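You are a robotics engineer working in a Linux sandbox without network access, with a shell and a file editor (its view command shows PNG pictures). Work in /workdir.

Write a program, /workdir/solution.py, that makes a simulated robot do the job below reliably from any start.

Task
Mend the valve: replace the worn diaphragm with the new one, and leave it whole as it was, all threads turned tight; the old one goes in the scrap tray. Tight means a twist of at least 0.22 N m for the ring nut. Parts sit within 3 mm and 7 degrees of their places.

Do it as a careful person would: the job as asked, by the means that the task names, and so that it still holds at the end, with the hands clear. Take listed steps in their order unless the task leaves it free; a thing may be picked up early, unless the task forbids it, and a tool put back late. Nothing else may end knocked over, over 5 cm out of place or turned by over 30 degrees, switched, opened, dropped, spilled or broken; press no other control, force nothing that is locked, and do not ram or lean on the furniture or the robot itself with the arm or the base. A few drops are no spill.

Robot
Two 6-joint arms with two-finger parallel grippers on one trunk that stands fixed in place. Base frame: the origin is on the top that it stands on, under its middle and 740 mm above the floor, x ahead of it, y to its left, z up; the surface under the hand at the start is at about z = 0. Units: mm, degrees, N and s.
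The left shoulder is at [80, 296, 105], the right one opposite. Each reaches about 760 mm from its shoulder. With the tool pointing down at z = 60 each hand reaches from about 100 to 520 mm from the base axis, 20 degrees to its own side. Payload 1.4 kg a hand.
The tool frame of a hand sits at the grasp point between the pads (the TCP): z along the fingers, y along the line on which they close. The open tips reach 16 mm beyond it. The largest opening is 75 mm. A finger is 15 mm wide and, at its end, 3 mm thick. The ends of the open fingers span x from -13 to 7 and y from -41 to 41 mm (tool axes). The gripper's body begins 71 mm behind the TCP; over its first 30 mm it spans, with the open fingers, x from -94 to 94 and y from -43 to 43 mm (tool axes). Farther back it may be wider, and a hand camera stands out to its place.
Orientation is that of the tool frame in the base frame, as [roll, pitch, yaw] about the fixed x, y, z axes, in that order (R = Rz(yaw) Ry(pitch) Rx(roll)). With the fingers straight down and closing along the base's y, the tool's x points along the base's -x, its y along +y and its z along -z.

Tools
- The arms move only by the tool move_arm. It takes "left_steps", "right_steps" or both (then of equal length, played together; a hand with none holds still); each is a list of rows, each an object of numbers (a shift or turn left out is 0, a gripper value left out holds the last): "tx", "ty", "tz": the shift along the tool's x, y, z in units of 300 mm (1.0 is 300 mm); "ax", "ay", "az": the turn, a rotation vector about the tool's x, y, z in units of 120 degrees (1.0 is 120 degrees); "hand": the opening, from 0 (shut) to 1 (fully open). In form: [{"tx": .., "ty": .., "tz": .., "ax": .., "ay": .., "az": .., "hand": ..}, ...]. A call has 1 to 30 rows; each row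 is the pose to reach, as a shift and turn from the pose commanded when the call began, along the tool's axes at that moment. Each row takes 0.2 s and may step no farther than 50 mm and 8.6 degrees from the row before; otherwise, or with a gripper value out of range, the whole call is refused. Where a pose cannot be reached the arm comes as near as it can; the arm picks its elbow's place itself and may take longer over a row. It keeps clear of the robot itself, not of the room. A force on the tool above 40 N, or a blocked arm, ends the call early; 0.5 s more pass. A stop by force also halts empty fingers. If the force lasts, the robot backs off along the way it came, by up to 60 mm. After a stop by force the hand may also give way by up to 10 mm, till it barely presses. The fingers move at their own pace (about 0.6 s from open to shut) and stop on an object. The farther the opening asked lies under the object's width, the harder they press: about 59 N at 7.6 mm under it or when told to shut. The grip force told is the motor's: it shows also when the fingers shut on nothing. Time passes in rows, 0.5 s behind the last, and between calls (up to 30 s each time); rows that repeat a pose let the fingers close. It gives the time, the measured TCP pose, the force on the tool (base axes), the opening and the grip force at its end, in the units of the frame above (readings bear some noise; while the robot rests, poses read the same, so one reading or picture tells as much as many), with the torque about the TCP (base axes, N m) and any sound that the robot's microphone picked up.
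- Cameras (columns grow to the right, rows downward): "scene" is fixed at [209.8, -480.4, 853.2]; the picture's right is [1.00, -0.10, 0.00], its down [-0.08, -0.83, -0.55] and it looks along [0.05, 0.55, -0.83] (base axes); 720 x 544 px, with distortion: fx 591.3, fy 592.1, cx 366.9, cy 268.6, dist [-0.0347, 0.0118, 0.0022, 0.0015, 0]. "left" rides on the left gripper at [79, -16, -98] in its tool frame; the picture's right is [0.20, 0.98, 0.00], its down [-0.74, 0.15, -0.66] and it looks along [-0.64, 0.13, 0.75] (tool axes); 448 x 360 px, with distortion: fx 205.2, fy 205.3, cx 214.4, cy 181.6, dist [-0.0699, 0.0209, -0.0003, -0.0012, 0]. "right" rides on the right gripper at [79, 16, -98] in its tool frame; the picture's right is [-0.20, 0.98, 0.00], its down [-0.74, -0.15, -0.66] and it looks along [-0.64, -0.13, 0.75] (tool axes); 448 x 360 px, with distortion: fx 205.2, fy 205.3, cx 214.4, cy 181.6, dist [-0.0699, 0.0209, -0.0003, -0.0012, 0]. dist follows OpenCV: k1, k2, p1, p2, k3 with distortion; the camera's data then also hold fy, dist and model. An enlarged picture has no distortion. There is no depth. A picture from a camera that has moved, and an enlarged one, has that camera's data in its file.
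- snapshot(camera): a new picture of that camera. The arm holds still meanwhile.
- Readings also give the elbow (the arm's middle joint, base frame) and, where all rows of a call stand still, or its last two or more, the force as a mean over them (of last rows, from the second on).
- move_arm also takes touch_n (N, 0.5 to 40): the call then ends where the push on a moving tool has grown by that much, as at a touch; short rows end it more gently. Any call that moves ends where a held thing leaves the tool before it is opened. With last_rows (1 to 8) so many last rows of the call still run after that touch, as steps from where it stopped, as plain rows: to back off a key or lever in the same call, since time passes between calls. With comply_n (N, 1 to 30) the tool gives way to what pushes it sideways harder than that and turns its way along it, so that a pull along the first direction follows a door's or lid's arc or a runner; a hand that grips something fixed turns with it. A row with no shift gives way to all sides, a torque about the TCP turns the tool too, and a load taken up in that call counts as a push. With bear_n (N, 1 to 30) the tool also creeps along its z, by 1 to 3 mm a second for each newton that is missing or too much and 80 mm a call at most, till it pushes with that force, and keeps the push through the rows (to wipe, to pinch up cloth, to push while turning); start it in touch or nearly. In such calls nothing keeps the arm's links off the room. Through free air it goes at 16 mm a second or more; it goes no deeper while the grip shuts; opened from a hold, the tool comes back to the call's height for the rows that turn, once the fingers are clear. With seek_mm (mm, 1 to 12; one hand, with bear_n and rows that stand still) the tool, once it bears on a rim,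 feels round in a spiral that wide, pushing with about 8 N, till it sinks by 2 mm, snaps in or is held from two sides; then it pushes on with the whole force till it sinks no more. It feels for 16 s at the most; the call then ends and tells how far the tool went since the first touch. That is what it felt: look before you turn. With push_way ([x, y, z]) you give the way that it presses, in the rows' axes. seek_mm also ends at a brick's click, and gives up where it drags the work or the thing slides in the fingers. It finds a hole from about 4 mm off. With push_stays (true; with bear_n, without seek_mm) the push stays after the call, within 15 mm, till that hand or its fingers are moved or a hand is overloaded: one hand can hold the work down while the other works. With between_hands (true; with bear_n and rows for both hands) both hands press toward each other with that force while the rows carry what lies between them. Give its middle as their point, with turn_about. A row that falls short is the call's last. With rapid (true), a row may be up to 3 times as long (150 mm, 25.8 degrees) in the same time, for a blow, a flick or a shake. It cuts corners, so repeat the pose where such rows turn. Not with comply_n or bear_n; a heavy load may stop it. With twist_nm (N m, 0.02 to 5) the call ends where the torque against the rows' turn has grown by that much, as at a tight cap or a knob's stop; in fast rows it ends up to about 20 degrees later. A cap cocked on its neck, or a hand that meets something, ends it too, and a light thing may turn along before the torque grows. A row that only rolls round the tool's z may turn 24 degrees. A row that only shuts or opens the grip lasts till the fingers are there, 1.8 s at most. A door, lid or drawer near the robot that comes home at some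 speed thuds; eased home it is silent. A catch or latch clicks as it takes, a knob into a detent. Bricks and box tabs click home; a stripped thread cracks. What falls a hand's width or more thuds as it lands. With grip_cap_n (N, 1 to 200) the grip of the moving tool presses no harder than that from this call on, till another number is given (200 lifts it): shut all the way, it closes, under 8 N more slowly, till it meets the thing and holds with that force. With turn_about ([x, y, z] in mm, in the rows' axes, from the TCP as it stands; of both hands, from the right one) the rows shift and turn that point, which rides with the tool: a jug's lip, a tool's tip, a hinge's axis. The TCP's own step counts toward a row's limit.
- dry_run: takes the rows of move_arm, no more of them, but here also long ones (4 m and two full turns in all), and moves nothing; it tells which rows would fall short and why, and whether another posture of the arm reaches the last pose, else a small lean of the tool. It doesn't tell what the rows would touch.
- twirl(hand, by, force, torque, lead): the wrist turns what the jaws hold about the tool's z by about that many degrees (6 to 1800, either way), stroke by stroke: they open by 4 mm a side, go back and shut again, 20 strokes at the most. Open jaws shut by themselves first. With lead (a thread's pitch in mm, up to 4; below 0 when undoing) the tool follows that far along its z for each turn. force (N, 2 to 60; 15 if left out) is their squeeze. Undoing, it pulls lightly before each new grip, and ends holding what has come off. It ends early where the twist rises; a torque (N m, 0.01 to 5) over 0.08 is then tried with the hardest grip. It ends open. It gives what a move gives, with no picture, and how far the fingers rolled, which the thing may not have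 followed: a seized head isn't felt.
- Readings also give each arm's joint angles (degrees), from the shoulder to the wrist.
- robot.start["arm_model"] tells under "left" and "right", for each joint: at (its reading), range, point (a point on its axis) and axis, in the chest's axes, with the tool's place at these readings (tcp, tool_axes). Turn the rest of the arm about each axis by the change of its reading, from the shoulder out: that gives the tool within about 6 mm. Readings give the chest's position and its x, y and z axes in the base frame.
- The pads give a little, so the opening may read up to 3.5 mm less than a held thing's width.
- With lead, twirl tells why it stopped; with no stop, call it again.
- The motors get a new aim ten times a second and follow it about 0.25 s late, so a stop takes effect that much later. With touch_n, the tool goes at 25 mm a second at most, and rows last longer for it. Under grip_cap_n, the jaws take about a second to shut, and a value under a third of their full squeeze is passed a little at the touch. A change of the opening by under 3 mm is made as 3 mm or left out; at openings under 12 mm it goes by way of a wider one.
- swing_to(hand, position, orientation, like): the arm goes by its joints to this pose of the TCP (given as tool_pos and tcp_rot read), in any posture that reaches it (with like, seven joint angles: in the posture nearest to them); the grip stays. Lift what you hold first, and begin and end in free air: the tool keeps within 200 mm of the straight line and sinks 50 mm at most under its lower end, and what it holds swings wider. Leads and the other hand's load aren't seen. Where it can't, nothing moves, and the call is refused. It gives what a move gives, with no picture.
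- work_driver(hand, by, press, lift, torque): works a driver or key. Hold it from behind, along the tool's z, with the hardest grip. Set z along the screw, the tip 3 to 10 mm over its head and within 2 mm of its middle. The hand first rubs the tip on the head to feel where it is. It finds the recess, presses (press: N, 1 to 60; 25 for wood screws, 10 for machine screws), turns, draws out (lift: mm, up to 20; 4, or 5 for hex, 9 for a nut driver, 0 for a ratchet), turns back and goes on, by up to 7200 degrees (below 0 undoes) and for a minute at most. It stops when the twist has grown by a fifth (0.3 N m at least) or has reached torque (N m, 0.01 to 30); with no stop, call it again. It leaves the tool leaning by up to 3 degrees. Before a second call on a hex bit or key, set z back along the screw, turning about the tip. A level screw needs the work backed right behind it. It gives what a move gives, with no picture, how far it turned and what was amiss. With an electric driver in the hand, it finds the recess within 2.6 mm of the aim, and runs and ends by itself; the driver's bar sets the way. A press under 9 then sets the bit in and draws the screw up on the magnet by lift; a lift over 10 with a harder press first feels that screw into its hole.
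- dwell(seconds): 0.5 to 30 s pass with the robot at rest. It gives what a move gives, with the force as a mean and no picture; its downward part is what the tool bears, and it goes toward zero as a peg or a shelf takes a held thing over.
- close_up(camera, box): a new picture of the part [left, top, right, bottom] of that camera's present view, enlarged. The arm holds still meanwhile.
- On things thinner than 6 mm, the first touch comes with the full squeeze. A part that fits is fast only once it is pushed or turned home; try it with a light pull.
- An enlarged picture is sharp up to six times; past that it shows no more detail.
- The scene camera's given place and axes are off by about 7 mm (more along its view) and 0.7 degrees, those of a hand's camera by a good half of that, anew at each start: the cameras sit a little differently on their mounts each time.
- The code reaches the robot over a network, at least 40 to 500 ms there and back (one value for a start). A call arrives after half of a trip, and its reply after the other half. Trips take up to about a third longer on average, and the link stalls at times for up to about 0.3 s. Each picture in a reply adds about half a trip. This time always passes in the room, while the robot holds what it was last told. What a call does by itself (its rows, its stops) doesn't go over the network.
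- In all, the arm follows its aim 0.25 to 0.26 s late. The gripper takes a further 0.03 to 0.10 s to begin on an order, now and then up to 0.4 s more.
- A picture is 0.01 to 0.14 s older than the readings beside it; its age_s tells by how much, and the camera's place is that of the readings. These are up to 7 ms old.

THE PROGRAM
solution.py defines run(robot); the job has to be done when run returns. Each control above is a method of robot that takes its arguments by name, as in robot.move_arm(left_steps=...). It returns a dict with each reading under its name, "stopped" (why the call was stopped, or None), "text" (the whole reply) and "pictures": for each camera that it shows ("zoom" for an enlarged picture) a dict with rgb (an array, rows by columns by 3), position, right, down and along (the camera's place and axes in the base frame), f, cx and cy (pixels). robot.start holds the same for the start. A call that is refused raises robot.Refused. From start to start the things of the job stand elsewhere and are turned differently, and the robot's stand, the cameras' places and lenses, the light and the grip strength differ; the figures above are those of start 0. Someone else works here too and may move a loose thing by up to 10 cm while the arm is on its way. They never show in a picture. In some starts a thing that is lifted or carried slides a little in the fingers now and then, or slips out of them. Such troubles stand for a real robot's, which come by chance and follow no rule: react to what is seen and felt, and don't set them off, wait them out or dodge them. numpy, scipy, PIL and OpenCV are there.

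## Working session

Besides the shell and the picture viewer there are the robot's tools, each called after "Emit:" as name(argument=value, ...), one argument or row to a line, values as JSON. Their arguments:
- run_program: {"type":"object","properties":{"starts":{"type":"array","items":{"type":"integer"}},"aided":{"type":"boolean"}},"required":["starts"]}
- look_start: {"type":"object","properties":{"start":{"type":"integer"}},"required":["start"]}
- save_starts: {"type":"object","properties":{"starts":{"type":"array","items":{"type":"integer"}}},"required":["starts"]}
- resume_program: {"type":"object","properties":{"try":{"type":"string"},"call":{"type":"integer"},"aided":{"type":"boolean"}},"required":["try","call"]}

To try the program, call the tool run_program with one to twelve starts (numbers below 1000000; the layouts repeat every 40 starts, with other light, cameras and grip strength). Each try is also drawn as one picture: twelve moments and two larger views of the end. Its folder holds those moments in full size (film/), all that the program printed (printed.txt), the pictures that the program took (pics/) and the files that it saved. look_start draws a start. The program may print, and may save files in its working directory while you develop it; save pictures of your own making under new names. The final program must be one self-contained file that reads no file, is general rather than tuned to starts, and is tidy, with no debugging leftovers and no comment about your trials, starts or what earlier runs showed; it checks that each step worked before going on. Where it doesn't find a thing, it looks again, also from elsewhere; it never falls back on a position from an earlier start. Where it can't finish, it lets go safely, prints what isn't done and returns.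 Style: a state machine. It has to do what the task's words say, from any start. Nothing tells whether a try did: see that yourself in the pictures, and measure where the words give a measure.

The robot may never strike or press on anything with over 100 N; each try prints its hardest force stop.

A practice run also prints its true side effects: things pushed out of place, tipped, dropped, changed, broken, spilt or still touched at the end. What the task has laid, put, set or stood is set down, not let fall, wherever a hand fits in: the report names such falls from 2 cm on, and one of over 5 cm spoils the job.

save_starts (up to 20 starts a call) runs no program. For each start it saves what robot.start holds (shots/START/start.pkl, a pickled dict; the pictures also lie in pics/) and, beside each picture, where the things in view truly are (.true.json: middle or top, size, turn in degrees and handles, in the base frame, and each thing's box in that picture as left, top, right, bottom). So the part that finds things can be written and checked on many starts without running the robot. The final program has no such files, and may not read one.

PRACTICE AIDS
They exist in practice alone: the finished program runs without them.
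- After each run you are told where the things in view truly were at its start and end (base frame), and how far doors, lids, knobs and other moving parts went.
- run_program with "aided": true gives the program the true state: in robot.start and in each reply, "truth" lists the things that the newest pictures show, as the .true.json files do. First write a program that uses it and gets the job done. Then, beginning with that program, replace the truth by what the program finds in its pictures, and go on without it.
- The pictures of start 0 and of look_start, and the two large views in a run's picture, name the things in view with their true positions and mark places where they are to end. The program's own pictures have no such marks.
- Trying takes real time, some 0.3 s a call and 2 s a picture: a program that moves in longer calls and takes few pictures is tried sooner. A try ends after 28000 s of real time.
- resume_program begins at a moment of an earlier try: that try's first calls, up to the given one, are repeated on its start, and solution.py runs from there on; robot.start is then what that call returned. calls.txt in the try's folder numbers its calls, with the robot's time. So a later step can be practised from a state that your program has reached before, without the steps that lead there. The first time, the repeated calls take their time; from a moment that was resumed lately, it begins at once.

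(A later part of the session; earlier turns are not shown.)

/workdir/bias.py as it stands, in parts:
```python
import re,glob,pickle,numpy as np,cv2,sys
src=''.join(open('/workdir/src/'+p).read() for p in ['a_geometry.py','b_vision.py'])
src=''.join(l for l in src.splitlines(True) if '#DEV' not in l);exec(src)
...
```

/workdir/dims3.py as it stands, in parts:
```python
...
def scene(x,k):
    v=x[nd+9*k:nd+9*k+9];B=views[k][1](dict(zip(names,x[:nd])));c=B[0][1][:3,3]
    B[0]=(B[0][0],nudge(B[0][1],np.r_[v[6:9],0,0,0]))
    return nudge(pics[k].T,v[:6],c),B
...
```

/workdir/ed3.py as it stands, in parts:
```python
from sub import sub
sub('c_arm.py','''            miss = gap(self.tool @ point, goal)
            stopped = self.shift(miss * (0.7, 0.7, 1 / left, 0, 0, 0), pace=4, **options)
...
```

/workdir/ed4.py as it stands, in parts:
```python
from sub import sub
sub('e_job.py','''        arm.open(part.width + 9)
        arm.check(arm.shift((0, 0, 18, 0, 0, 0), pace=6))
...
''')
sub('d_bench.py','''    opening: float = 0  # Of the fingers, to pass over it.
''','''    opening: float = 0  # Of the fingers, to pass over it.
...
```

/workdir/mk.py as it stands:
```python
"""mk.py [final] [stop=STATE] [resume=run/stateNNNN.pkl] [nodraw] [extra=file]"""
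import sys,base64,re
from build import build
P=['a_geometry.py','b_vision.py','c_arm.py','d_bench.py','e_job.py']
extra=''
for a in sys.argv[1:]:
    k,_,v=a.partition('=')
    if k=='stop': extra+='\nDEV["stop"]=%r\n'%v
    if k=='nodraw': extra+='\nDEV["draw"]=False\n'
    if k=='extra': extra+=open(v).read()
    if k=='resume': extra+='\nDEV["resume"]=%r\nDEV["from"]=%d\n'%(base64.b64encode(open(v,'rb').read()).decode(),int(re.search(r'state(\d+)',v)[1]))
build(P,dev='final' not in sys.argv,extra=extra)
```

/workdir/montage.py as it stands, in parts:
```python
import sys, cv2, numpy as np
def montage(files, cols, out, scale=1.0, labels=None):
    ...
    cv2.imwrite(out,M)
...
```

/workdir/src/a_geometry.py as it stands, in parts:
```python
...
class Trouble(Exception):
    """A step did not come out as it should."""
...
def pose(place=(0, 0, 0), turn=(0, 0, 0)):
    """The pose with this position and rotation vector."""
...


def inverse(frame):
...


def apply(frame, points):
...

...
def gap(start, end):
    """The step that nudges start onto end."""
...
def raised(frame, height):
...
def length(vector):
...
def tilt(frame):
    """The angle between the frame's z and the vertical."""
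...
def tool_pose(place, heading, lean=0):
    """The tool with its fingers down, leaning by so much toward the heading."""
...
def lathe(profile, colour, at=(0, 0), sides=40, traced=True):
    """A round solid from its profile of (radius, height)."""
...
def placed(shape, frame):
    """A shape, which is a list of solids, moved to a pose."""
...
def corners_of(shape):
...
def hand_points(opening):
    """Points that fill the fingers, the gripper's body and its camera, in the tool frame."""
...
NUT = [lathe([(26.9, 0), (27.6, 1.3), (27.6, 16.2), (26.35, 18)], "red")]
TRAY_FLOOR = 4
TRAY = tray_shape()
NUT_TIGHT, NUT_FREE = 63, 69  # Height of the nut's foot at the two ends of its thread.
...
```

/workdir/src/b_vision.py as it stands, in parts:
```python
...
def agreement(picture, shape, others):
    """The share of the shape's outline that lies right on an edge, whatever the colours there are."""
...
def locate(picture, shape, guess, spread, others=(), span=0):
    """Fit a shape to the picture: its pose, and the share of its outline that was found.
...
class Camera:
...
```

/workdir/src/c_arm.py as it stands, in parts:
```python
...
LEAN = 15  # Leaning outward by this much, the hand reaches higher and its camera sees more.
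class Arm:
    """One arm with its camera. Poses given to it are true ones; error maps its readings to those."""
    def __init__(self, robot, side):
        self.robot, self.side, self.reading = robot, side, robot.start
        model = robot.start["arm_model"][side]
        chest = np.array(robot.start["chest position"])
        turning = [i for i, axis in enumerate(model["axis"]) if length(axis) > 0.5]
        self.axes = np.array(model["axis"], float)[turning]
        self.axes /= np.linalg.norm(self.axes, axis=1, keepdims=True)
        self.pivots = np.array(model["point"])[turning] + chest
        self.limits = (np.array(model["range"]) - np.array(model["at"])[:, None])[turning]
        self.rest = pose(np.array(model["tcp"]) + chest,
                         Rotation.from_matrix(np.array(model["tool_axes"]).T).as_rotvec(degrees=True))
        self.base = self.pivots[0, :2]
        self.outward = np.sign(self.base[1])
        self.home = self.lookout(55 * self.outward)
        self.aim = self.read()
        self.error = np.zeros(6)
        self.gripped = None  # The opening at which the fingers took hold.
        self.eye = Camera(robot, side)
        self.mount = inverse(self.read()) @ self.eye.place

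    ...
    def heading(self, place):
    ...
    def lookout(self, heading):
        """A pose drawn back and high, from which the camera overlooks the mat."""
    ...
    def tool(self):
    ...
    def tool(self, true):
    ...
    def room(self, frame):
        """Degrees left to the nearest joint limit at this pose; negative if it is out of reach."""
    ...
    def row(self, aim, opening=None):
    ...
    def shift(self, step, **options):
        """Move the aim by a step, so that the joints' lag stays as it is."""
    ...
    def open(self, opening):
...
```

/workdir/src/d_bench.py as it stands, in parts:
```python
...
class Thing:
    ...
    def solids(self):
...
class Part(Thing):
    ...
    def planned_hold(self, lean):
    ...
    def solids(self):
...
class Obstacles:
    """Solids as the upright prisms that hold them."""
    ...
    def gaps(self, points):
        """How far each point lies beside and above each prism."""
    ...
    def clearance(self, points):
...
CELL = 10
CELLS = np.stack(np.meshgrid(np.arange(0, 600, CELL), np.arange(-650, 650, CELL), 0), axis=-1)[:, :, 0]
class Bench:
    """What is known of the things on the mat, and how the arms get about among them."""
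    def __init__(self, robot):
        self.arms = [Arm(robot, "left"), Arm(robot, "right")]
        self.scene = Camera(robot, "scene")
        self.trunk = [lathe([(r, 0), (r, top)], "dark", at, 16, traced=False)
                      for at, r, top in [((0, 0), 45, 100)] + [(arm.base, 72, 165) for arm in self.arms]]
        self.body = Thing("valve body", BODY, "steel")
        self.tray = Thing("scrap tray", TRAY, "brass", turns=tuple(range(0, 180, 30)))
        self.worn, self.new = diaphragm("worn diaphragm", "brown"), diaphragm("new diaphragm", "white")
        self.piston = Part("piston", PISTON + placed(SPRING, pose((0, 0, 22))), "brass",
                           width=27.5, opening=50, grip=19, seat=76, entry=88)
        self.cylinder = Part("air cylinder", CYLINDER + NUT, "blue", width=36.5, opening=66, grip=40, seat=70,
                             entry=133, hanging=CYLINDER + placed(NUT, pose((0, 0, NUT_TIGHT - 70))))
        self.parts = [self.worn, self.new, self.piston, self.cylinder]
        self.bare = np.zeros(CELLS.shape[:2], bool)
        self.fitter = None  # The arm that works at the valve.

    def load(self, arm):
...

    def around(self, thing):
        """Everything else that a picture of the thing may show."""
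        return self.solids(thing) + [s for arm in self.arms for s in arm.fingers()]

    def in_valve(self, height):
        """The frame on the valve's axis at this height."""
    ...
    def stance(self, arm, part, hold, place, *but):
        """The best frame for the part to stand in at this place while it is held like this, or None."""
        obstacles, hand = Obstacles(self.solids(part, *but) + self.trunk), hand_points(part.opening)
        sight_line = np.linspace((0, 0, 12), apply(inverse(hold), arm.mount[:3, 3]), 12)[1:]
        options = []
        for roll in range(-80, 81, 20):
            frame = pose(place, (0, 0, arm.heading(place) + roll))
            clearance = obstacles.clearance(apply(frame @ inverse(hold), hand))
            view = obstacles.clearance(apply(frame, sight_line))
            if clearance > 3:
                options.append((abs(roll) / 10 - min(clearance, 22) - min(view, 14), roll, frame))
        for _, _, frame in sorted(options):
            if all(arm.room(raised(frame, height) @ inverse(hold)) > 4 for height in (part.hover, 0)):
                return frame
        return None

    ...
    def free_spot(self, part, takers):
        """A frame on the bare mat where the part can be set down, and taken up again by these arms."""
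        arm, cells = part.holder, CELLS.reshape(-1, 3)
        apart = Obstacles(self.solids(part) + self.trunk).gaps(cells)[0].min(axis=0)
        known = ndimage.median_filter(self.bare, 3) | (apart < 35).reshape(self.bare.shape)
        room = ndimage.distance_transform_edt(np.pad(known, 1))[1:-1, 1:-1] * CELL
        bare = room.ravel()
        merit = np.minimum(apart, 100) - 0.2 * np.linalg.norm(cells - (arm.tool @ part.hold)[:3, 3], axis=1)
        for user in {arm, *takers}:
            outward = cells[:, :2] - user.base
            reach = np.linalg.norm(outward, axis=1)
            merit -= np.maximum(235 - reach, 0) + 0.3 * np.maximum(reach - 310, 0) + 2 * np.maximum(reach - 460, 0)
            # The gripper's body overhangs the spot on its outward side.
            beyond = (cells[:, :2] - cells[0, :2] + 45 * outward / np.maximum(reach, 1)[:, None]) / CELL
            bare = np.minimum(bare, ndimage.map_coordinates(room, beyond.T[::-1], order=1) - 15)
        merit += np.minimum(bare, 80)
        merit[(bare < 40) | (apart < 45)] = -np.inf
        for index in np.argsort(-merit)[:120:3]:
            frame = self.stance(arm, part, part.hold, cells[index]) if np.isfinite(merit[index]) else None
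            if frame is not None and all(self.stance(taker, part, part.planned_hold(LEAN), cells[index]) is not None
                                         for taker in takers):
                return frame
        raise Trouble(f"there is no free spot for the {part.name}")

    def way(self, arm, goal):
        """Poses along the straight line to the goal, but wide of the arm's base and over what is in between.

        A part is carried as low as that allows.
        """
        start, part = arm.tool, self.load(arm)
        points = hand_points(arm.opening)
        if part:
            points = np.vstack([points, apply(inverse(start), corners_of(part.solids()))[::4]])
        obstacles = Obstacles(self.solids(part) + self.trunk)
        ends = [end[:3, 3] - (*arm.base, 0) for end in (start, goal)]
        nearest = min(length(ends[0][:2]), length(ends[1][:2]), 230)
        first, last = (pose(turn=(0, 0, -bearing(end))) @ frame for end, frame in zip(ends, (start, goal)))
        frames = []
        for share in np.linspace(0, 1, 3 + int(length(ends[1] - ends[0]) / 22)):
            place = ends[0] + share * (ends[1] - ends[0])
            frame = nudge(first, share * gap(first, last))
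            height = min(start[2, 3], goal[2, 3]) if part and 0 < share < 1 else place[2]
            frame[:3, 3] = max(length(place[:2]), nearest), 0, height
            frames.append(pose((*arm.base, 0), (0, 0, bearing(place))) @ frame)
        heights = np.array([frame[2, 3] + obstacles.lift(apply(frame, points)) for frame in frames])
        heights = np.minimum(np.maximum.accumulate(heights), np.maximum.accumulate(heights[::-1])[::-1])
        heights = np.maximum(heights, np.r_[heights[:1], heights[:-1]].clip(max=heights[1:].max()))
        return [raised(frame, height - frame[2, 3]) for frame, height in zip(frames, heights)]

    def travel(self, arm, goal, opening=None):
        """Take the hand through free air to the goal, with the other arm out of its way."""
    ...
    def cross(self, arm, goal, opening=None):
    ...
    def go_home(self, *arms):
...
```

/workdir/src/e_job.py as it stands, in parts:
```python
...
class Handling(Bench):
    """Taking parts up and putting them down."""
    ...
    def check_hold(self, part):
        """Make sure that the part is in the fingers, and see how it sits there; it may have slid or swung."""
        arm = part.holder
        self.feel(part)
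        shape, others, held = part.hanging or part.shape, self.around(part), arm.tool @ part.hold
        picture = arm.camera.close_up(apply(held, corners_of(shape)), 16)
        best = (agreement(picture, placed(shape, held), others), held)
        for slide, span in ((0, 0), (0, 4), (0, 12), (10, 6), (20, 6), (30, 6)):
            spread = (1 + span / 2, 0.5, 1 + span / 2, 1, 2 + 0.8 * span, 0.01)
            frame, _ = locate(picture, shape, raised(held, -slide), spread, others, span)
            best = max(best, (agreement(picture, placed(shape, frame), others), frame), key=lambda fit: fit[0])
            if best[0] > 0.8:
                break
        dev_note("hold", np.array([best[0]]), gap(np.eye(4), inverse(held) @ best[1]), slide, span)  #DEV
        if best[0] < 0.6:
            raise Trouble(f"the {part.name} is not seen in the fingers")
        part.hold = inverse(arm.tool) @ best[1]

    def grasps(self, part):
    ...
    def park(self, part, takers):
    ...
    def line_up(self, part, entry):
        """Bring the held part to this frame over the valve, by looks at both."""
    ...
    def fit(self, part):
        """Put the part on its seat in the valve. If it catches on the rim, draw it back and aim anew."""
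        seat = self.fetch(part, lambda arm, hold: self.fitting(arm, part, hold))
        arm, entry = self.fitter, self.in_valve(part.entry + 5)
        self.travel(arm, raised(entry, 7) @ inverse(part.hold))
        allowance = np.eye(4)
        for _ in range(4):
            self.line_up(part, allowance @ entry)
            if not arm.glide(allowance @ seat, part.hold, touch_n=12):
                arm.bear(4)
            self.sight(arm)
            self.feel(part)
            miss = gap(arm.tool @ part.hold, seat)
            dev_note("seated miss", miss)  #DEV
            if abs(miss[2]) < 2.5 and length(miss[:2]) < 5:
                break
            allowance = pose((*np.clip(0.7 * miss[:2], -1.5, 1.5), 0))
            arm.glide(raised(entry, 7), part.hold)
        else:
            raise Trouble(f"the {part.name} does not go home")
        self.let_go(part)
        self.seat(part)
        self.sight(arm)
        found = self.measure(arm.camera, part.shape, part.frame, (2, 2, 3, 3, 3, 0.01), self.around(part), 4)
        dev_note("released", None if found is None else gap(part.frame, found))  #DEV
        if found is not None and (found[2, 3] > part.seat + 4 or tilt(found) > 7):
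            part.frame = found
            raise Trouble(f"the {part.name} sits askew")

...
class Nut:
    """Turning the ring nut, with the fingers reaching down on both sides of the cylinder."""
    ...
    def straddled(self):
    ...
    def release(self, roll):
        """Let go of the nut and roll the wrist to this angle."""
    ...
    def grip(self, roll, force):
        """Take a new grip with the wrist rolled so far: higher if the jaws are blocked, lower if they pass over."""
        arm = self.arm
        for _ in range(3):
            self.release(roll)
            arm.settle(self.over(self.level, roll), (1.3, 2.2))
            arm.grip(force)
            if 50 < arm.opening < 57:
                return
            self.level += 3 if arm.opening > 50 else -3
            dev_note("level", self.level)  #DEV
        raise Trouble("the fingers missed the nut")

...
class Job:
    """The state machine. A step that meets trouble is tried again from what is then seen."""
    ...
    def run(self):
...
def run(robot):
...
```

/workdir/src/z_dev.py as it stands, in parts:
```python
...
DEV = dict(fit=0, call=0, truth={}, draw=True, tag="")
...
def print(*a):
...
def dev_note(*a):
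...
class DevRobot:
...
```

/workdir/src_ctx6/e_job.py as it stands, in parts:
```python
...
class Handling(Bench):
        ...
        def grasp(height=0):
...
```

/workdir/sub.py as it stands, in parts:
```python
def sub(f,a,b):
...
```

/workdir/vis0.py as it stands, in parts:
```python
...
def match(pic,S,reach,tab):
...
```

```bash
cd /workdir && cat > /tmp/e1.py <<'EOF'
from sub import sub
sub('e_job.py','''        best = (agreement(picture, placed(shape, held), others), held)
        for slide, span in ((0, 0), (0, 4), (0, 12), (10, 6), (20, 6), (30, 6)):
            spread = (1 + span / 2, 0.5, 1 + span / 2, 1, 2 + 0.8 * span, 0.01)
            frame, _ = locate(picture, shape, raised(held, -slide), spread, others, span)
            best = max(best, (agreement(picture, placed(shape, frame), others), frame), key=lambda fit: fit[0])
            if best[0] > 0.8:
                break
        dev_note("hold", np.array([best[0]]), gap(np.eye(4), inverse(held) @ best[1]), slide, span)  #DEV
        if best[0] < 0.6:
            raise Trouble(f"the {part.name} is not seen in the fingers")
        part.hold = inverse(arm.tool) @ best[1]
''','''        best, score = held, agreement(picture, placed(shape, held), others)
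        slides = [(slide, (1, 0.5, 6, 1, 6, 0.01), 5) for slide in (2, 11, 20, 29)]
        for slide, spread, span in [(0, (1, 0.5, 1, 1, 2, 0.01), 0), *slides, (0, (7, 0.5, 7, 2, 12, 0.01), 12)]:
            frame, _ = locate(picture, shape, raised(held, -slide), spread, others, span)
            rival = agreement(picture, placed(shape, frame), others)
            # Depth shows poorly, so a fit far from the known hold has to be clearly better.
            if rival > score + (0.12 if span else 0):
                best, score = frame, rival
            if score > 0.72:
                break
        dev_note("hold", np.array([score]), gap(np.eye(4), inverse(held) @ best), slide, span)  #DEV
        if score < 0.6:
            raise Trouble(f"the {part.name} is not seen in the fingers")
        part.hold = inverse(arm.tool) @ best
''')
sub('e_job.py','''        for _ in range(4):
            self.line_up(part, allowance @ entry)''','''        for _ in range(3):
            self.line_up(part, allowance @ entry)''')
sub('e_job.py','''        else:
            raise Trouble(f"the {part.name} does not go home")''','''        else:
            self.park(part, [arm])
            raise Trouble(f"the {part.name} does not go home")''')
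sub('e_job.py','''If it catches on the rim, draw it back and aim anew."""''','''

        If it catches on the rim, draw it back and aim anew; if that does not help, set it down for a new grasp.
        """''')
sub('e_job.py','''on its seat in the valve. 

''','''on its seat in the valve.

''')
sub('d_bench.py','''        self.trunk = [lathe([(r, 0), (r, top)], "dark", at, 16, traced=False)
                      for at, r, top in [((0, 0), 45, 100)] + [(arm.base, 72, 165) for arm in self.arms]]
''','')
sub('d_bench.py','''    def around(self, thing):''','''    def obstacles(self, *but):
        """The things and the robot's stand, but for these things and the feet of these arms."""
        return Obstacles(self.solids(*but) + [TRUNK] + [arm.foot for arm in self.arms if arm not in but])

    def around(self, thing):''')
sub('d_bench.py','Obstacles(self.solids(part, *but) + self.trunk), hand','self.obstacles(part, *but), hand')
sub('d_bench.py','apart = Obstacles(self.solids(part) + self.trunk).gaps','apart = self.obstacles(part).gaps')
sub('d_bench.py','obstacles = Obstacles(self.solids(part) + self.trunk)','obstacles = self.obstacles(part, arm)')
sub('a_geometry.py','TRAY_FLOOR = 4\n','TRUNK = lathe([(45, 0), (45, 100)], "dark", sides=16)\nTRAY_FLOOR = 4\n')
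sub('c_arm.py','''        self.outward = np.sign''','''        self.foot = lathe([(72, 0), (72, 165)], "dark", self.base, 16)
        self.outward = np.sign''')
EOF
PYTHONPATH=. python3 /tmp/e1.py && grep -n trunk src/*.py; grep -n -A6 "def fit(" src/e_job.py; ls *.py; python3 - <<'EOF'
import json,glob
for s in (21,):
    d=json.load(open(sorted(glob.glob(f'/workdir/shots/{s}/pics/*scene.true.json'))[0]))
    print(str(d)[:900])
EOF
```

```text
175:    def fit(self, part):
176-        """Put the part on its seat in the valve.
177-
178-        If it catches on the rim, draw it back and aim anew; if that does not help, set it down for a new grasp.
179-        """
180-        seat = self.fetch(part, lambda arm, hold: self.fitting(arm, part, hold))
181-        arm, entry = self.fitter, self.in_valve(part.entry + 5)
bias.py
build.py
cal.py
col.py
col2.py
colstat.py
dims1.py
dims2.py
dims3.py
drop.py
ed1.py
ed2.py
ed3.py
ed4.py
exp1.py
exp2.py
exp3.py
exp4.py
exp5.py
flank.py
flank2.py
flank3.py
fr.py
inl.py
kin.py
lay.py
lg.py
lib0.py
lib1.py
main.py
mk.py
montage.py
off.py
pics.py
reg.py
scan.py
seatstat.py
solution.py
spotstat.py
sub.py
t1.py
t10.py
t11.py
t2.py
t3.py
t4.py
t5.py
t6.py
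t7.py
t8.py
t9.py
vis0.py
{'time_s': 0.0, 'things': [{'name': 'new diaphragm', 'centre': [147.0, -239.0, 13.0], 'size': [34.0, 34.0, 26.0], 'yaw': 122.0, 'tilt': 0, 'foot_top_z': [0.0, 26.0], 'box': [438, 236, 460, 257]}, {'name': 'air cylinder', 'centre': [210.0, -100.0, 107.0], 'size': [44.0, 44.0, 74.0], 'yaw': -90.0, 'tilt': 0, 'foot_top_z': [70.0, 144.0], 'box': [368, 234, 396, 280]}, {'name': 'ring nut', 'centre': [210.0, -100.0, 72.0], 'size': [54.0, 54.0, 18.0], 'yaw': -90.0, 'tilt': 0, 'foot_top_z': [63.0, 81.0], 'box': [362, 258, 402, 291]}, {'name': 'scrap tray', 'top': [270.0, -430.0, 4.0], 'size': [112.0, 92.0], 'yaw': -90.0}, {'name': 'scrap tray', 'centre': [270.0, -430.0, 16.0], 'size': [120.0, 100.0, 32.0], 'yaw': -90.0, 'tilt': 0, 'foot_top_z': [0.0, 32.0], 'box': [376, 118, 449, 182]}, {'name': 'leaflet', 'centre': [499.0, -102.0, 133.0], 'size': [420.0, 193.0, 265.0], 'yaw': -107.0, 'tilt': 0,
```

```bash
cd /workdir && cat build.py && python3 - <<'EOF'
import glob,re,collections
L=collections.defaultdict(list)
for r in sorted(glob.glob('runs/0*_start*')):
    m=re.match(r'runs/(\d+)_start(\d+)',r)
    if int(m[1])>=20 and len(glob.glob(r+'/state*.pkl'))>2: L[int(m[2])%40].append(r[5:])
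print(sorted(set(range(40))-set(L)))
import pickle
s=pickle.load(open('shots/0/start.pkl','rb'));print(s.keys())
EOF
```

```text
import sys,glob,re
def build(parts,dev=True,out='/workdir/solution.py',extra=''):
    s=''.join(open('/workdir/src/'+p).read() for p in parts)
    if dev: s+=open('/workdir/src/z_dev.py').read()+extra
    else: s=''.join(l for l in s.splitlines(True) if '#DEV' not in l)
    open(out,'w').write(s);compile(s,out,'exec')
[12, 33, 34, 35]
dict_keys(['stopped', 'text', 'time', 'left_tool_pos', 'left_tcp_rot', 'left_ft_force', 'left_torque', 'left_gripper_width', 'left_finger_force', 'left_joint angles', 'left_elbow', 'right_tool_pos', 'right_tcp_rot', 'right_ft_force', 'right_torque', 'right_gripper_width', 'right_finger_force', 'right_joint angles', 'right_elbow', 'chest position', 'chest axes', 'pictures', 'arm_model'])
```

```bash
cd /workdir && cat > plansim.py <<'EOF'
"""Kinematic check of the planner: plansim.py rounds [layouts...]"""
import sys,glob,re,pickle,json,numpy as np,builtins,traceback
src=''.join(open('/workdir/src/'+p).read() for p in ['a_geometry.py','b_vision.py','c_arm.py','d_bench.py','e_job.py'])
exec(''.join(l for l in src.splitlines(True) if '#DEV' not in l))
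np.set_printoptions(suppress=True,precision=0,linewidth=200)
class Any:
    def __init__(s,*a,**k):pass
class U(pickle.Unpickler):
    def persistent_load(s,k): return type('X',(Any,),{}) if k.startswith('class') else k
def bare(n):
    for r in sorted(glob.glob('runs/0[2-9]*_start*'),reverse=True):
        fs=sorted(glob.glob(r+'/state*.pkl'))
        if int(r.split('start')[1])%40==n and len(fs)>2:
            try: return U(open(fs[1],'rb')).load().bench.bare
            except Exception as e: pass
class Refused(Exception):pass
W={}
def flag(*a):
    k=(W['job'].state.name,)+a[:2]
    if k not in W['flags']: W['flags'][k]=a[2:]
def true_solids(t): return placed(t.shape,W['truth'][t]) if t in W['truth'] and not getattr(t,'holder',None) else []
def send(self,rows,aim,**o):
    b=W['job'].bench;start=self.aim;part=b.load(self)
    for r in rows:
        f=start@pose([300*r.get(k,0) for k in('tx','ty','tz')],[120*r.get(k,0) for k in('ax','ay','az')])
        if 'hand' in r: self._open=r['hand']*75
        if length(gap(self._pose,f))<0.01: continue
        self._pose=f
        if self.room(f)<-0.5: flag(self.side,'unreachable',f[:3,3],round(tilt(f)),round(self.wrist))
        H=apply(f,hand_points(self._open))
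        for t in (b.body,b.tray,*b.parts):
            if t is part or not true_solids(t): continue
            ob=W['ob'].get((t,W['truth'][t].tobytes())) or W['ob'].setdefault((t,W['truth'][t].tobytes()),Obstacles(true_solids(t)))
            own=length(f[:2,3]-W['truth'][t][:2,3])<14 and t is not b.tray
            if not own and ob.clearance(H)<2: flag(self.side,'hand hits '+t.name,f[:3,3],round(ob.clearance(H)))
            if part and not own and not(t is b.tray and part is b.worn):
                c=ob.clearance(corners_of(part.solids()))
                if c<4: flag(self.side,part.name+' hits '+t.name,f[:3,3],round(c))
    if 'grip_cap_n' in o: self._open=W['width']
    self.aim=self._pose=aim
Arm.send=send
_read=Arm.read
def read(self):
    if not hasattr(self,'_pose'): self._pose=_read(self);self._open=75
    return self._pose
Arm.read=read;Arm.opening=property(lambda s:s._open);Arm.holding=property(lambda s:s.gripped is not None)
def bear(self,f):
    p=W['job'].bench.load(self);z=(self.tool@p.hold)[2,3]
    if z<30: self.shift((0,0,-10,0,0,0))
Arm.bear=bear;Arm.calibrate=lambda s:True
def measure(self,camera,shape,guess,spread,others,span=0):
    for t in (self.body,self.tray,*self.parts):
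        if t.shape is shape: return W['truth'][t] if length(gap(guess,W['truth'][t])[:2])<span+3 else None
def spot(self,camera,thing,picture=None,doubt=1):
    thing.frame=W['truth'].get(thing,W['truth'][self.body]);return True
Bench.measure=measure;Bench.spot=spot;Bench.sight=lambda *a:None
Handling.check_hold=lambda *a:None;Handling.take_stock=lambda s:None
Handling.check_spring=lambda s:s.travel(s.fitter,s.in_valve(165)@tool_pose((0,0,0),0,LEAN))
Camera.snapshot=lambda s:type('P',(),dict(shows_mat=lambda s,c:W['bare']))()
_let=Handling.let_go
def let_go(self,part):
    W['truth'][part]=part.holder.tool@part.hold;_let(self,part)
Handling.let_go=let_go
_pick=Handling.pick
def pick(self,part,*a):
    W['width']=part.width;W['picks']+=1
    if part.name==W['victim'] and not part.seated:
        W['victim']=None;rng=W['rng'];ob=Obstacles([s for t in (self.body,self.tray,*self.parts) if t is not part for s in true_solids(t)]+[TRUNK]+[a.foot for a in self.arms])
        for _ in range(200):
            a_=rng.uniform(0,6.28);f=pose(rng.uniform(40,100)*np.array([np.cos(a_),np.sin(a_),0]))@W['truth'][part]
            i,j=np.round((f[:2,3]-CELLS[0,0,:2])/CELL).astype(int)
            if ob.gaps(corners_of(placed(part.shape,f)))[0].min()>15 and 0<=i<60 and 0<=j<130 and ndimage.median_filter(W['bare'],5)[j,i]:
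                W['moved']=(part.name,W['truth'][part][:2,3],f[:2,3]);W['truth'][part]=f;break
    _pick(self,part,*a)
Handling.pick=pick
def strokes(self):
    with self.straddled():
        for r in (110,-110): self.release(r)
    return True
Nut.undo=Nut.tighten=strokes
def one(n,seed):
    st=pickle.load(open(f'shots/{n}/start.pkl','rb'));T=json.load(open(sorted(glob.glob(f'shots/{n}/pics/*scene.true.json'))[0]))['things']
    T={t['name']:pose((*t['centre'][:2],0),(0,0,t['yaw'])) for t in T if 'centre' in t}
    B=W.setdefault('bares',{}).get(n)
    if B is None: B=W['bares'][n]=bare(n)
    if B is None or len({'new diaphragm','scrap tray','air cylinder'}&set(T))<3: return builtins.print(n,'skipped')
    job=Job(type('R',(),dict(start=st,Refused=Refused))());b=job.bench;rng=np.random.default_rng(seed*40+n)
    jit=lambda f:pose((*rng.normal(0,1.5,2),0))@f
    v=jit(T['air cylinder'])
    W.update(job=job,flags={},ob={},bare=B,rng=rng,moved=None,picks=0,victim=[None,'new diaphragm','new diaphragm','piston','air cylinder'][seed and 1+(seed-1)%4],truth={b.body:v,b.tray:jit(T['scrap tray']),b.new:jit(T['new diaphragm']),**{p:raised(v,p.seat) for p in (b.worn,b.piston,b.cylinder)}})
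    out=[];globals()['print']=lambda *a:out.append(' '.join(map(str,a))) if a[0]!='Done:' else 0
    job.run()
    if out or W['flags'] or not seed: builtins.print(n,seed,'picks',W['picks'],W['moved'],out[:1],out[-1:] if len(out)>1 else '',W['flags'],flush=True)
if __name__=='__main__':
    lo,hi=map(int,sys.argv[1].split(':'))
    for seed in range(lo,hi):
        for n in map(int,sys.argv[2:]) if sys.argv[2:] else range(40): one(n,seed)
EOF
time OMP_NUM_THREADS=1 python3 plansim.py 0:1 21 0 1 2>&1 | cut -c1-600
```

```text
21 0 picks 3 None ['Trouble: the new diaphragm cannot be reached'] ['Not done: new diaphragm fitted; piston fitted; spring in place; air cylinder fitted; ring nut tight; hands clear'] {}
0 0 picks 7 None []  {}
1 0 picks 6 None []  {}
real	0m9.374s
user	0m9.236s
sys	0m0.089s
```

```bash
cd /workdir && ls -d runs/*start101 runs/*start141 runs/*start21 runs/*start61 2>/dev/null; awk '/STATE FIT_DIAPHRAGM/{c++} c>=1' $(ls -d runs/*start101 | tail -1)/log.txt | grep '^#' | head -14 | cut -c1-150; cat > /tmp/q.py <<'EOF'
exec(open('/workdir/plansim.py').read().split("if __name__")[0])
one(21,0)
b=W['job'].bench;part=b.new
for place in [(147,-239,0),(144,-241,0),(130,-250,0)]:
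  print=builtins.print
  for arm in b.arms:
    for lean in (-20,-10,3,15,27,40):
        hold=part.planned_hold(lean);row=[]
        for roll in range(-180,181,30):
            fr=pose(place,(0,0,arm.heading(place)+roll))
            c=b.obstacles(part).clearance(apply(fr@inverse(hold),hand_points(30)))
            row.append('%3d/%3d'%(c,min(arm.room(raised(fr,h)@inverse(hold)) for h in (part.hover,0))))
        print(arm.side[0],'%3d'%lean,' '.join(row))
  print()
print(b.arms[0].limits, W['job'].bench.arms[0].robot.start['arm_model']['right']['range'])
EOF
python3 /tmp/q.py
```

```text
runs/023_start101
21 0 picks 3 None ['Trouble: the new diaphragm cannot be reached'] ['Not done: new diaphragm fitted; piston fitted; spring in place; air cylinder fitted; ring nut tight; hands clear'] {}
r -20 -68/-59 -62/  4 -24/ 11  -9/ 14 -13/ 13 -29/ 13 -29/ 12 -29/ 13 -14/ 13  -9/ 14 -24/ 11 -62/  4 -68/-59
r -10 -69/-62 -61/  4 -24/ 11  -9/ 14 -21/ 15 -41/ 16 -41/ 16 -41/ 16 -20/ 15  -9/ 14 -24/ 11 -61/  4 -69/-62
r   3 -51/-62 -61/-20 -23/  9  -9/ 13 -24/ 17 -49/ 19 -62/ 19 -49/ 19 -24/ 17  -9/ 13 -24/  9 -61/-20 -51/-62
r  15 -34/-61 -46/-33 -23/ -4  -9/ 10 -24/ 16 -50/ 20 -64/ 21 -50/ 20 -24/ 16  -9/ 10 -24/ -4 -47/-33 -34/-61
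r  27 -17/-61 -31/-42 -23/-20  -9/  5 -24/ 12 -62/ 17 -67/ 16 -62/ 17 -24/ 12  -9/  5 -23/-20 -30/-42 -17/-61
r  40   4/-62 -10/-48 -15/-33  -9/-15 -24/  4 -62/ 12 -67/  2 -62/ 12 -24/  4  -9/-15 -15/-33  -9/-48   4/-62
l -20 -14/-62 -10/-27 -28/  6 -68/-90 -63/-90 -56/-90 -20/-90 -10/-90 -15/-90 -29/-90 -29/  6 -29/-27 -14/-62
l -10 -19/-62  -9/-28 -28/-90 -64/-90 -63/-90 -56/-90 -20/-90 -10/-90 -21/-90 -41/-90 -41/-90 -41/-28 -19/-62
l   3 -20/-90  -9/-90 -27/-90 -62/-90 -51/-90 -56/-90 -20/-90 -10/-90 -27/-90 -55/-90 -62/-90 -44/-90 -20/-90
l  15 -20/-90 -10/-90 -27/-90 -46/-90 -36/-90 -45/-90 -20/-90 -10/-90 -28/-90 -56/-90 -62/-90 -49/-90 -20/-90
l  27 -20/-90 -10/-90 -26/-90 -29/-90 -19/-90 -31/ 25 -20/ 33 -10/ 25 -28/-90 -64/-90 -62/-90 -56/-90 -20/-90
l  40 -20/-90 -10/-90 -14/-90  -6/-90   2/ 19 -11/ 52 -15/ 61 -10/ 52 -28/ 19 -67/-90 -62/-90 -56/-90 -20/-90

r -20 -69/-57 -63/  3 -27/ 10 -13/ 13 -17/ 13 -29/ 13 -29/ 12 -29/ 13 -17/ 13 -13/ 13 -27/ 10 -63/  3 -69/-57
r -10 -70/-61 -64/  5 -27/ 10 -13/ 13 -24/ 15 -42/ 15 -41/ 15 -42/ 15 -24/ 15 -13/ 13 -27/ 10 -64/  5 -70/-61
r   3 -55/-62 -62/-19 -27/  8 -13/ 13 -27/ 16 -52/ 18 -62/ 19 -52/ 18 -27/ 16 -13/ 13 -27/  8 -62/-19 -55/-62
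r  15 -37/-61 -50/-33 -27/ -4 -13/ 10 -27/ 15 -52/ 20 -68/ 20 -52/ 20 -27/ 15 -13/ 10 -27/ -4 -50/-33 -37/-61
r  27 -20/-61 -34/-42 -26/-20 -13/  4 -27/ 11 -64/ 17 -70/ 16 -64/ 17 -27/ 11 -13/  4 -26/-20 -34/-42 -20/-61
r  40   0/-62 -12/-48 -18/-33 -13/-16 -27/  3 -64/ 10 -70/  1 -64/ 10 -27/  3 -13/-16 -18/-33 -12/-48   0/-62
l -20 -17/-62 -13/-27 -30/  6 -69/-90 -63/-90 -58/-90 -24/-90 -13/-90 -18/-90 -29/-90 -29/  6 -29/-27 -17/-62
l -10 -23/-62 -13/-28 -31/-90 -66/-90 -63/-90 -58/-90 -23/-90 -14/-90 -25/-90 -42/-90 -41/-90 -41/-28 -23/-62
l   3 -24/-90 -13/-90 -30/-90 -63/-90 -54/-90 -58/-90 -24/-90 -13/-90 -30/-90 -57/-90 -62/-90 -47/-90 -24/-90
l  15 -24/-90 -13/-90 -30/-90 -50/-90 -39/-90 -48/-90 -24/-90 -13/-90 -31/-90 -57/-90 -63/-90 -52/-90 -24/-90
l  27 -23/-90 -13/-90 -29/-90 -32/-90 -22/-90 -35/ 24 -23/ 32 -13/ 24 -30/-90 -67/-90 -63/-90 -58/-90 -23/-90
l  40 -23/-90 -13/-90 -18/-90 -10/-90   0/ 19 -14/ 52 -18/ 61 -14/ 52 -31/ 19 -69/-90 -63/-90 -58/-90 -23/-90

r -20 -66/-59 -67/ -1 -41/  7 -29/ 11 -34/ 12 -34/ 12 -34/ 12 -34/ 12 -34/ 12 -29/ 11 -41/  7 -67/ -1 -66/-59
r -10 -69/-61 -63/  0 -40/  6 -29/ 11 -40/ 13 -44/ 14 -44/ 14 -44/ 14 -40/ 13 -29/ 11 -40/  6 -63/  0 -69/-61
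r   3 -62/-62 -65/-16 -40/  5 -29/ 10 -40/ 13 -59/ 15 -61/ 16 -59/ 15 -40/ 13 -29/ 10 -40/  5 -65/-16 -62/-62
r  15 -50/-61 -57/-33 -40/ -4 -29/  6 -40/ 12 -64/ 16 -68/ 17 -64/ 16 -41/ 12 -29/  6 -40/ -4 -57/-33 -50/-61
r  27 -35/-61 -43/-43 -39/-23 -29/  0 -41/  6 -68/ 13 -67/ 16 -68/ 13 -41/  6 -29/  0 -39/-23 -43/-43 -35/-61
r  40 -15/-62 -27/-49 -33/-36 -29/-21 -41/ -2 -67/ -1 -67/ -4 -67/ -1 -41/ -2 -29/-21 -33/-36 -27/-49 -15/-62
l -20 -34/-62 -30/-27 -42/ -5 -67/-90 -66/-90 -66/-90 -40/-90 -29/-90 -33/-90 -34/-90 -34/ -5 -34/-27 -34/-62
l -10 -39/-62 -29/-28 -42/-90 -63/-90 -67/-90 -65/-90 -39/-90 -29/-90 -41/-90 -44/-90 -44/-90 -44/-28 -39/-62
l   3 -39/-90 -29/-90 -41/-90 -65/-90 -62/-90 -64/-90 -39/-90 -29/-90 -41/-90 -60/-90 -61/-90 -57/-90 -39/-90
l  15 -39/-90 -29/-90 -41/-90 -57/-90 -52/-90 -57/-90 -39/-90 -30/-90 -42/-90 -62/-90 -67/-90 -66/-90 -39/-90
l  27 -40/-90 -29/-90 -39/-90 -43/-90 -36/-90 -43/ 21 -39/ 30 -29/ 21 -42/-90 -66/-90 -66/-90 -68/-90 -40/-90
l  40 -40/-90 -29/-90 -33/-90 -26/-90 -15/ 15 -28/ 50 -33/ 59 -29/ 50 -42/ 15 -66/-90 -66/-90 -67/-90 -40/-90

[[-149.  172.]
 [ -93.  113.]
 [ -98.   75.]
 [-165.   11.]
 [ -88.   88.]
 [-119.  117.]] [[-148.0, 173.0], [-88.0, 118.0], [0.0, 0.0], [2.0, 175.0], [-88.0, 88.0], [2.0, 178.0], [-118.0, 118.0]]awk: fatal: cannot open file `runs/023_start101/log.txt' for reading: No such file or directory
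```

```bash
cd /workdir && grep -h "things\|spot " runs/028_start181/log.txt | head; ls runs/023_start101 | head -30 | tr '\n' ' '; awk '/STATE FIT_DIAPHRAGM/{c++} c>=1' runs/023_start101/printed.txt | grep '^#\|Trouble' | head -14 | cut -c1-150; tail -5 runs/023_start101/printed.txt | cut -c1-200; python3 montage.py view/m.png 2 1 shots/21/pics/000_scene.png $(ls runs/028_start181/film/* | tail -2 | head -1)
```

```text
     fit 11 spot  n 485 inl 0.93 x [ 2.56 -6.23 -1.93  0.08 -0.41 -0.29] sd [0.34 0.77 1.25 0.11 0.08 0.12]
     fit 12 spot  n 485 inl 0.93 x [ -0.9   -6.67  -1.92  -0.03  -0.42 -30.29] sd [0.11 0.84 1.25 0.12 0.08 0.12]
     fit 13 spot  n 476 inl 0.38 x [-3.36 -4.32  0.07 -0.58 -0.08  0.26] sd [1.49 1.99 3.84 0.47 0.36 0.51]
     fit 14 spot  n 489 inl 0.44 x [-4.82 -1.99  0.47 -0.6   0.25 -0.03] sd [2.05 0.91 3.36 0.26 0.34 0.68]
     fit 15 spot  n 483 inl 0.40 x [-4.94  0.61  0.84 -0.44  0.56 -0.48] sd [2.04 0.24 3.02 0.21 0.32 0.43]
     fit 16 spot  n 475 inl 0.37 x [-4.35  3.37  0.06 -0.02  0.62  8.  ] sd [1.9  1.37 3.56 0.39 0.4  1.07]
     spot scene valve [ 208. -102.   -0.] -> (array([ 210.7, -108.4,   -1.9]), 0.4, 0) score 0.93
     fit 17 spot  n 242 inl 0.95 x [  9.85 -21.89  -4.2    0.51   1.49   1.84] sd [0.38 0.79 0.65 0.34 0.23 0.37]
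     fit 18 spot  n 239 inl 0.46 x [ -2.46 -24.24  -4.47   1.36   1.14  -7.17] sd [0.36 1.77 0.99 1.37 0.45 1.71]
     fit 19 spot  n 242 inl 0.46 x [-14.37 -19.93  -4.56   1.66   0.18   2.37] sd [0.89 1.25 0.92 1.3  1.01 1.08]
calls.txt film film.png fit001.pkl fit001_calibrate.jpg fit002.pkl fit002_calibrate.jpg fit003.pkl fit003_calibrate.jpg fit004.pkl fit004_calibrate.jpg fit005.pkl fit005_calibrate.jpg fit006.pkl fit006_calibrate.jpg fit007.pkl fit007_calibrate.jpg fit008.pkl fit008_calibrate.jpg fit009.pkl fit009_calibrate.jpg fit010.pkl fit010_calibrate.jpg fit011.pkl fit011_spot.jpg fit012.pkl fit012_spot.jpg fit013.pkl fit013_spot.jpg fit014.pkl Trouble: the right arm was stopped: stopped in row 7 (right hand): the force on the tool changed by as much as was asked; the commanded pose now lies on the row's line, as far along as the tool got
        TRUTH air cylinder ([211.0, -99.0, 107.0], 0) -95.0
#155 [233] r open<recover n1 : at [ 208.  -101.7  132.8] lag [ 0.2  0.2  2.9  0.8 -0.6 -0.1] F [1.0, 1.3, 1.0] M [0.02, -0.03, 0.01] w 66.0 g 0.1  
#156 [234] r shift<recover n3 : at [ 206.8 -103.5  159. ] lag [ 1.4  2.   3.9  0.8 -0.6 -0.1] F [-1.7, -2.4, -2.3] M [0.01, -0.03, -0.01] w 66.0 g 0.0  
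Not done: air cylinder taken off; piston and spring taken out; worn diaphragm in the scrap tray; new diaphragm fitted; piston and spring fitted; air cylinder fitted; ring nut tight; hands clear
```

View /workdir/view/m.png

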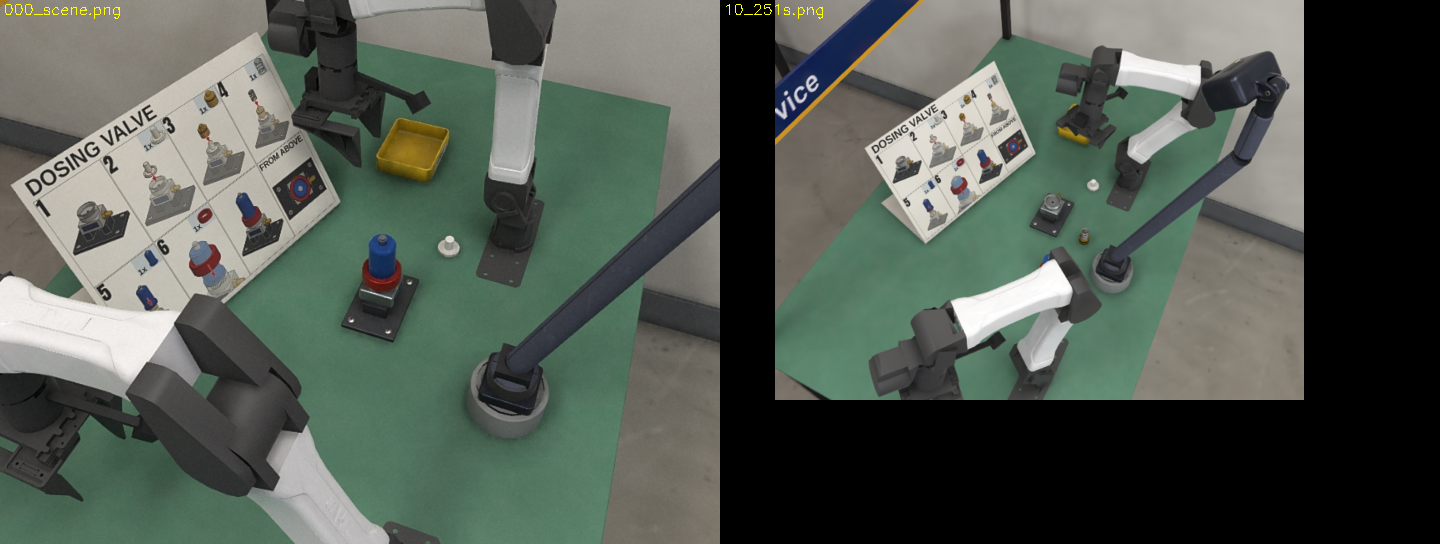

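```bash
cd /workdir && grep -h "   things" runs/028_start181/log.txt; cat > exp6.py <<'EOF'

def run(robot):
    robot = DevRobot(robot)
    b = Handling(robot); arm = b.arms[1]
    b.go_home(*b.arms)
    b.cross(arm, arm.lookout(35), 30)
    first = True
    for lean in (-10, 3, 15):
        for roll in (0, 45, 70, 90, -90, 110):
            out = []
            for r in (140, 120, 106, 95, 85, 75, 65):
                base = pose((*arm.base, 0), (0, 0, 35))
                fs = [base @ tool_pose((rr, 0, z), roll, lean) for rr, z in ((180, 120), (r, 66), (r, 27))]
                rows = [arm.row(f, 30) for f in fs]
                t = robot.dry_run(right_steps=rows)
                if first or (lean == 3 and roll == 0 and r in (106, 65)):
                    print({k: v for k, v in t.items() if k != "pictures"}); first = False
                c = Obstacles([arm.foot]).clearance(apply(fs[2], hand_points(30)))
                txt = t["text"]
                out.append("%d:%d:%s" % (r, c, "SELF" if "itself" in txt or "own" in txt else "short" if "short by" in txt else "ok"))
                with open("dry.txt", "a") as f: f.write("%s %s %s %s\n" % (lean, roll, r, txt.replace("\n", " | ")))
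            print(lean, roll, out)
EOF
python3 mk.py extra=exp6.py
```

```text
   things [('valve body', array([210., -99.,   0.]), 2), ('scrap tray', array([ 273., -433.,   -1.]), 91), ('new diaphragm', array([ 161., -230.,   -0.]), 0)]
```

Emit:
run_program(
  starts=[21],
  aided=true,
)

```text
start 21: the program ran to its end; ended at 19 s after 129 calls; force stops 0; side effects: none; picture: runs/029_start21/film.png
truly, at the start (base frame, mm): new diaphragm middle [147.0, -239.0, 13.0], turned 122.0 degrees; air cylinder middle [210.0, -100.0, 107.0], turned -90.0 degrees; ring nut middle [210.0, -100.0, 72.0], turned -90.0 degrees; scrap tray top [270.0, -430.0, 4.0], turned -90.0 degrees; scrap tray middle [270.0, -430.0, 16.0], turned -90.0 degrees; leaflet middle [499.0, -102.0, 133.0], turned -107.0 degrees
truly, at the end (base frame, mm): new diaphragm middle [147.0, -239.0, 13.0], turned 122.0 degrees; air cylinder middle [210.0, -100.0, 107.0], turned -90.0 degrees; ring nut middle [210.0, -100.0, 72.0], turned -90.0 degrees; scrap tray middle [270.0, -430.0, 16.0], turned -90.0 degrees; leaflet middle [499.0, -102.0, 133.0], turned -107.0 degrees
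```

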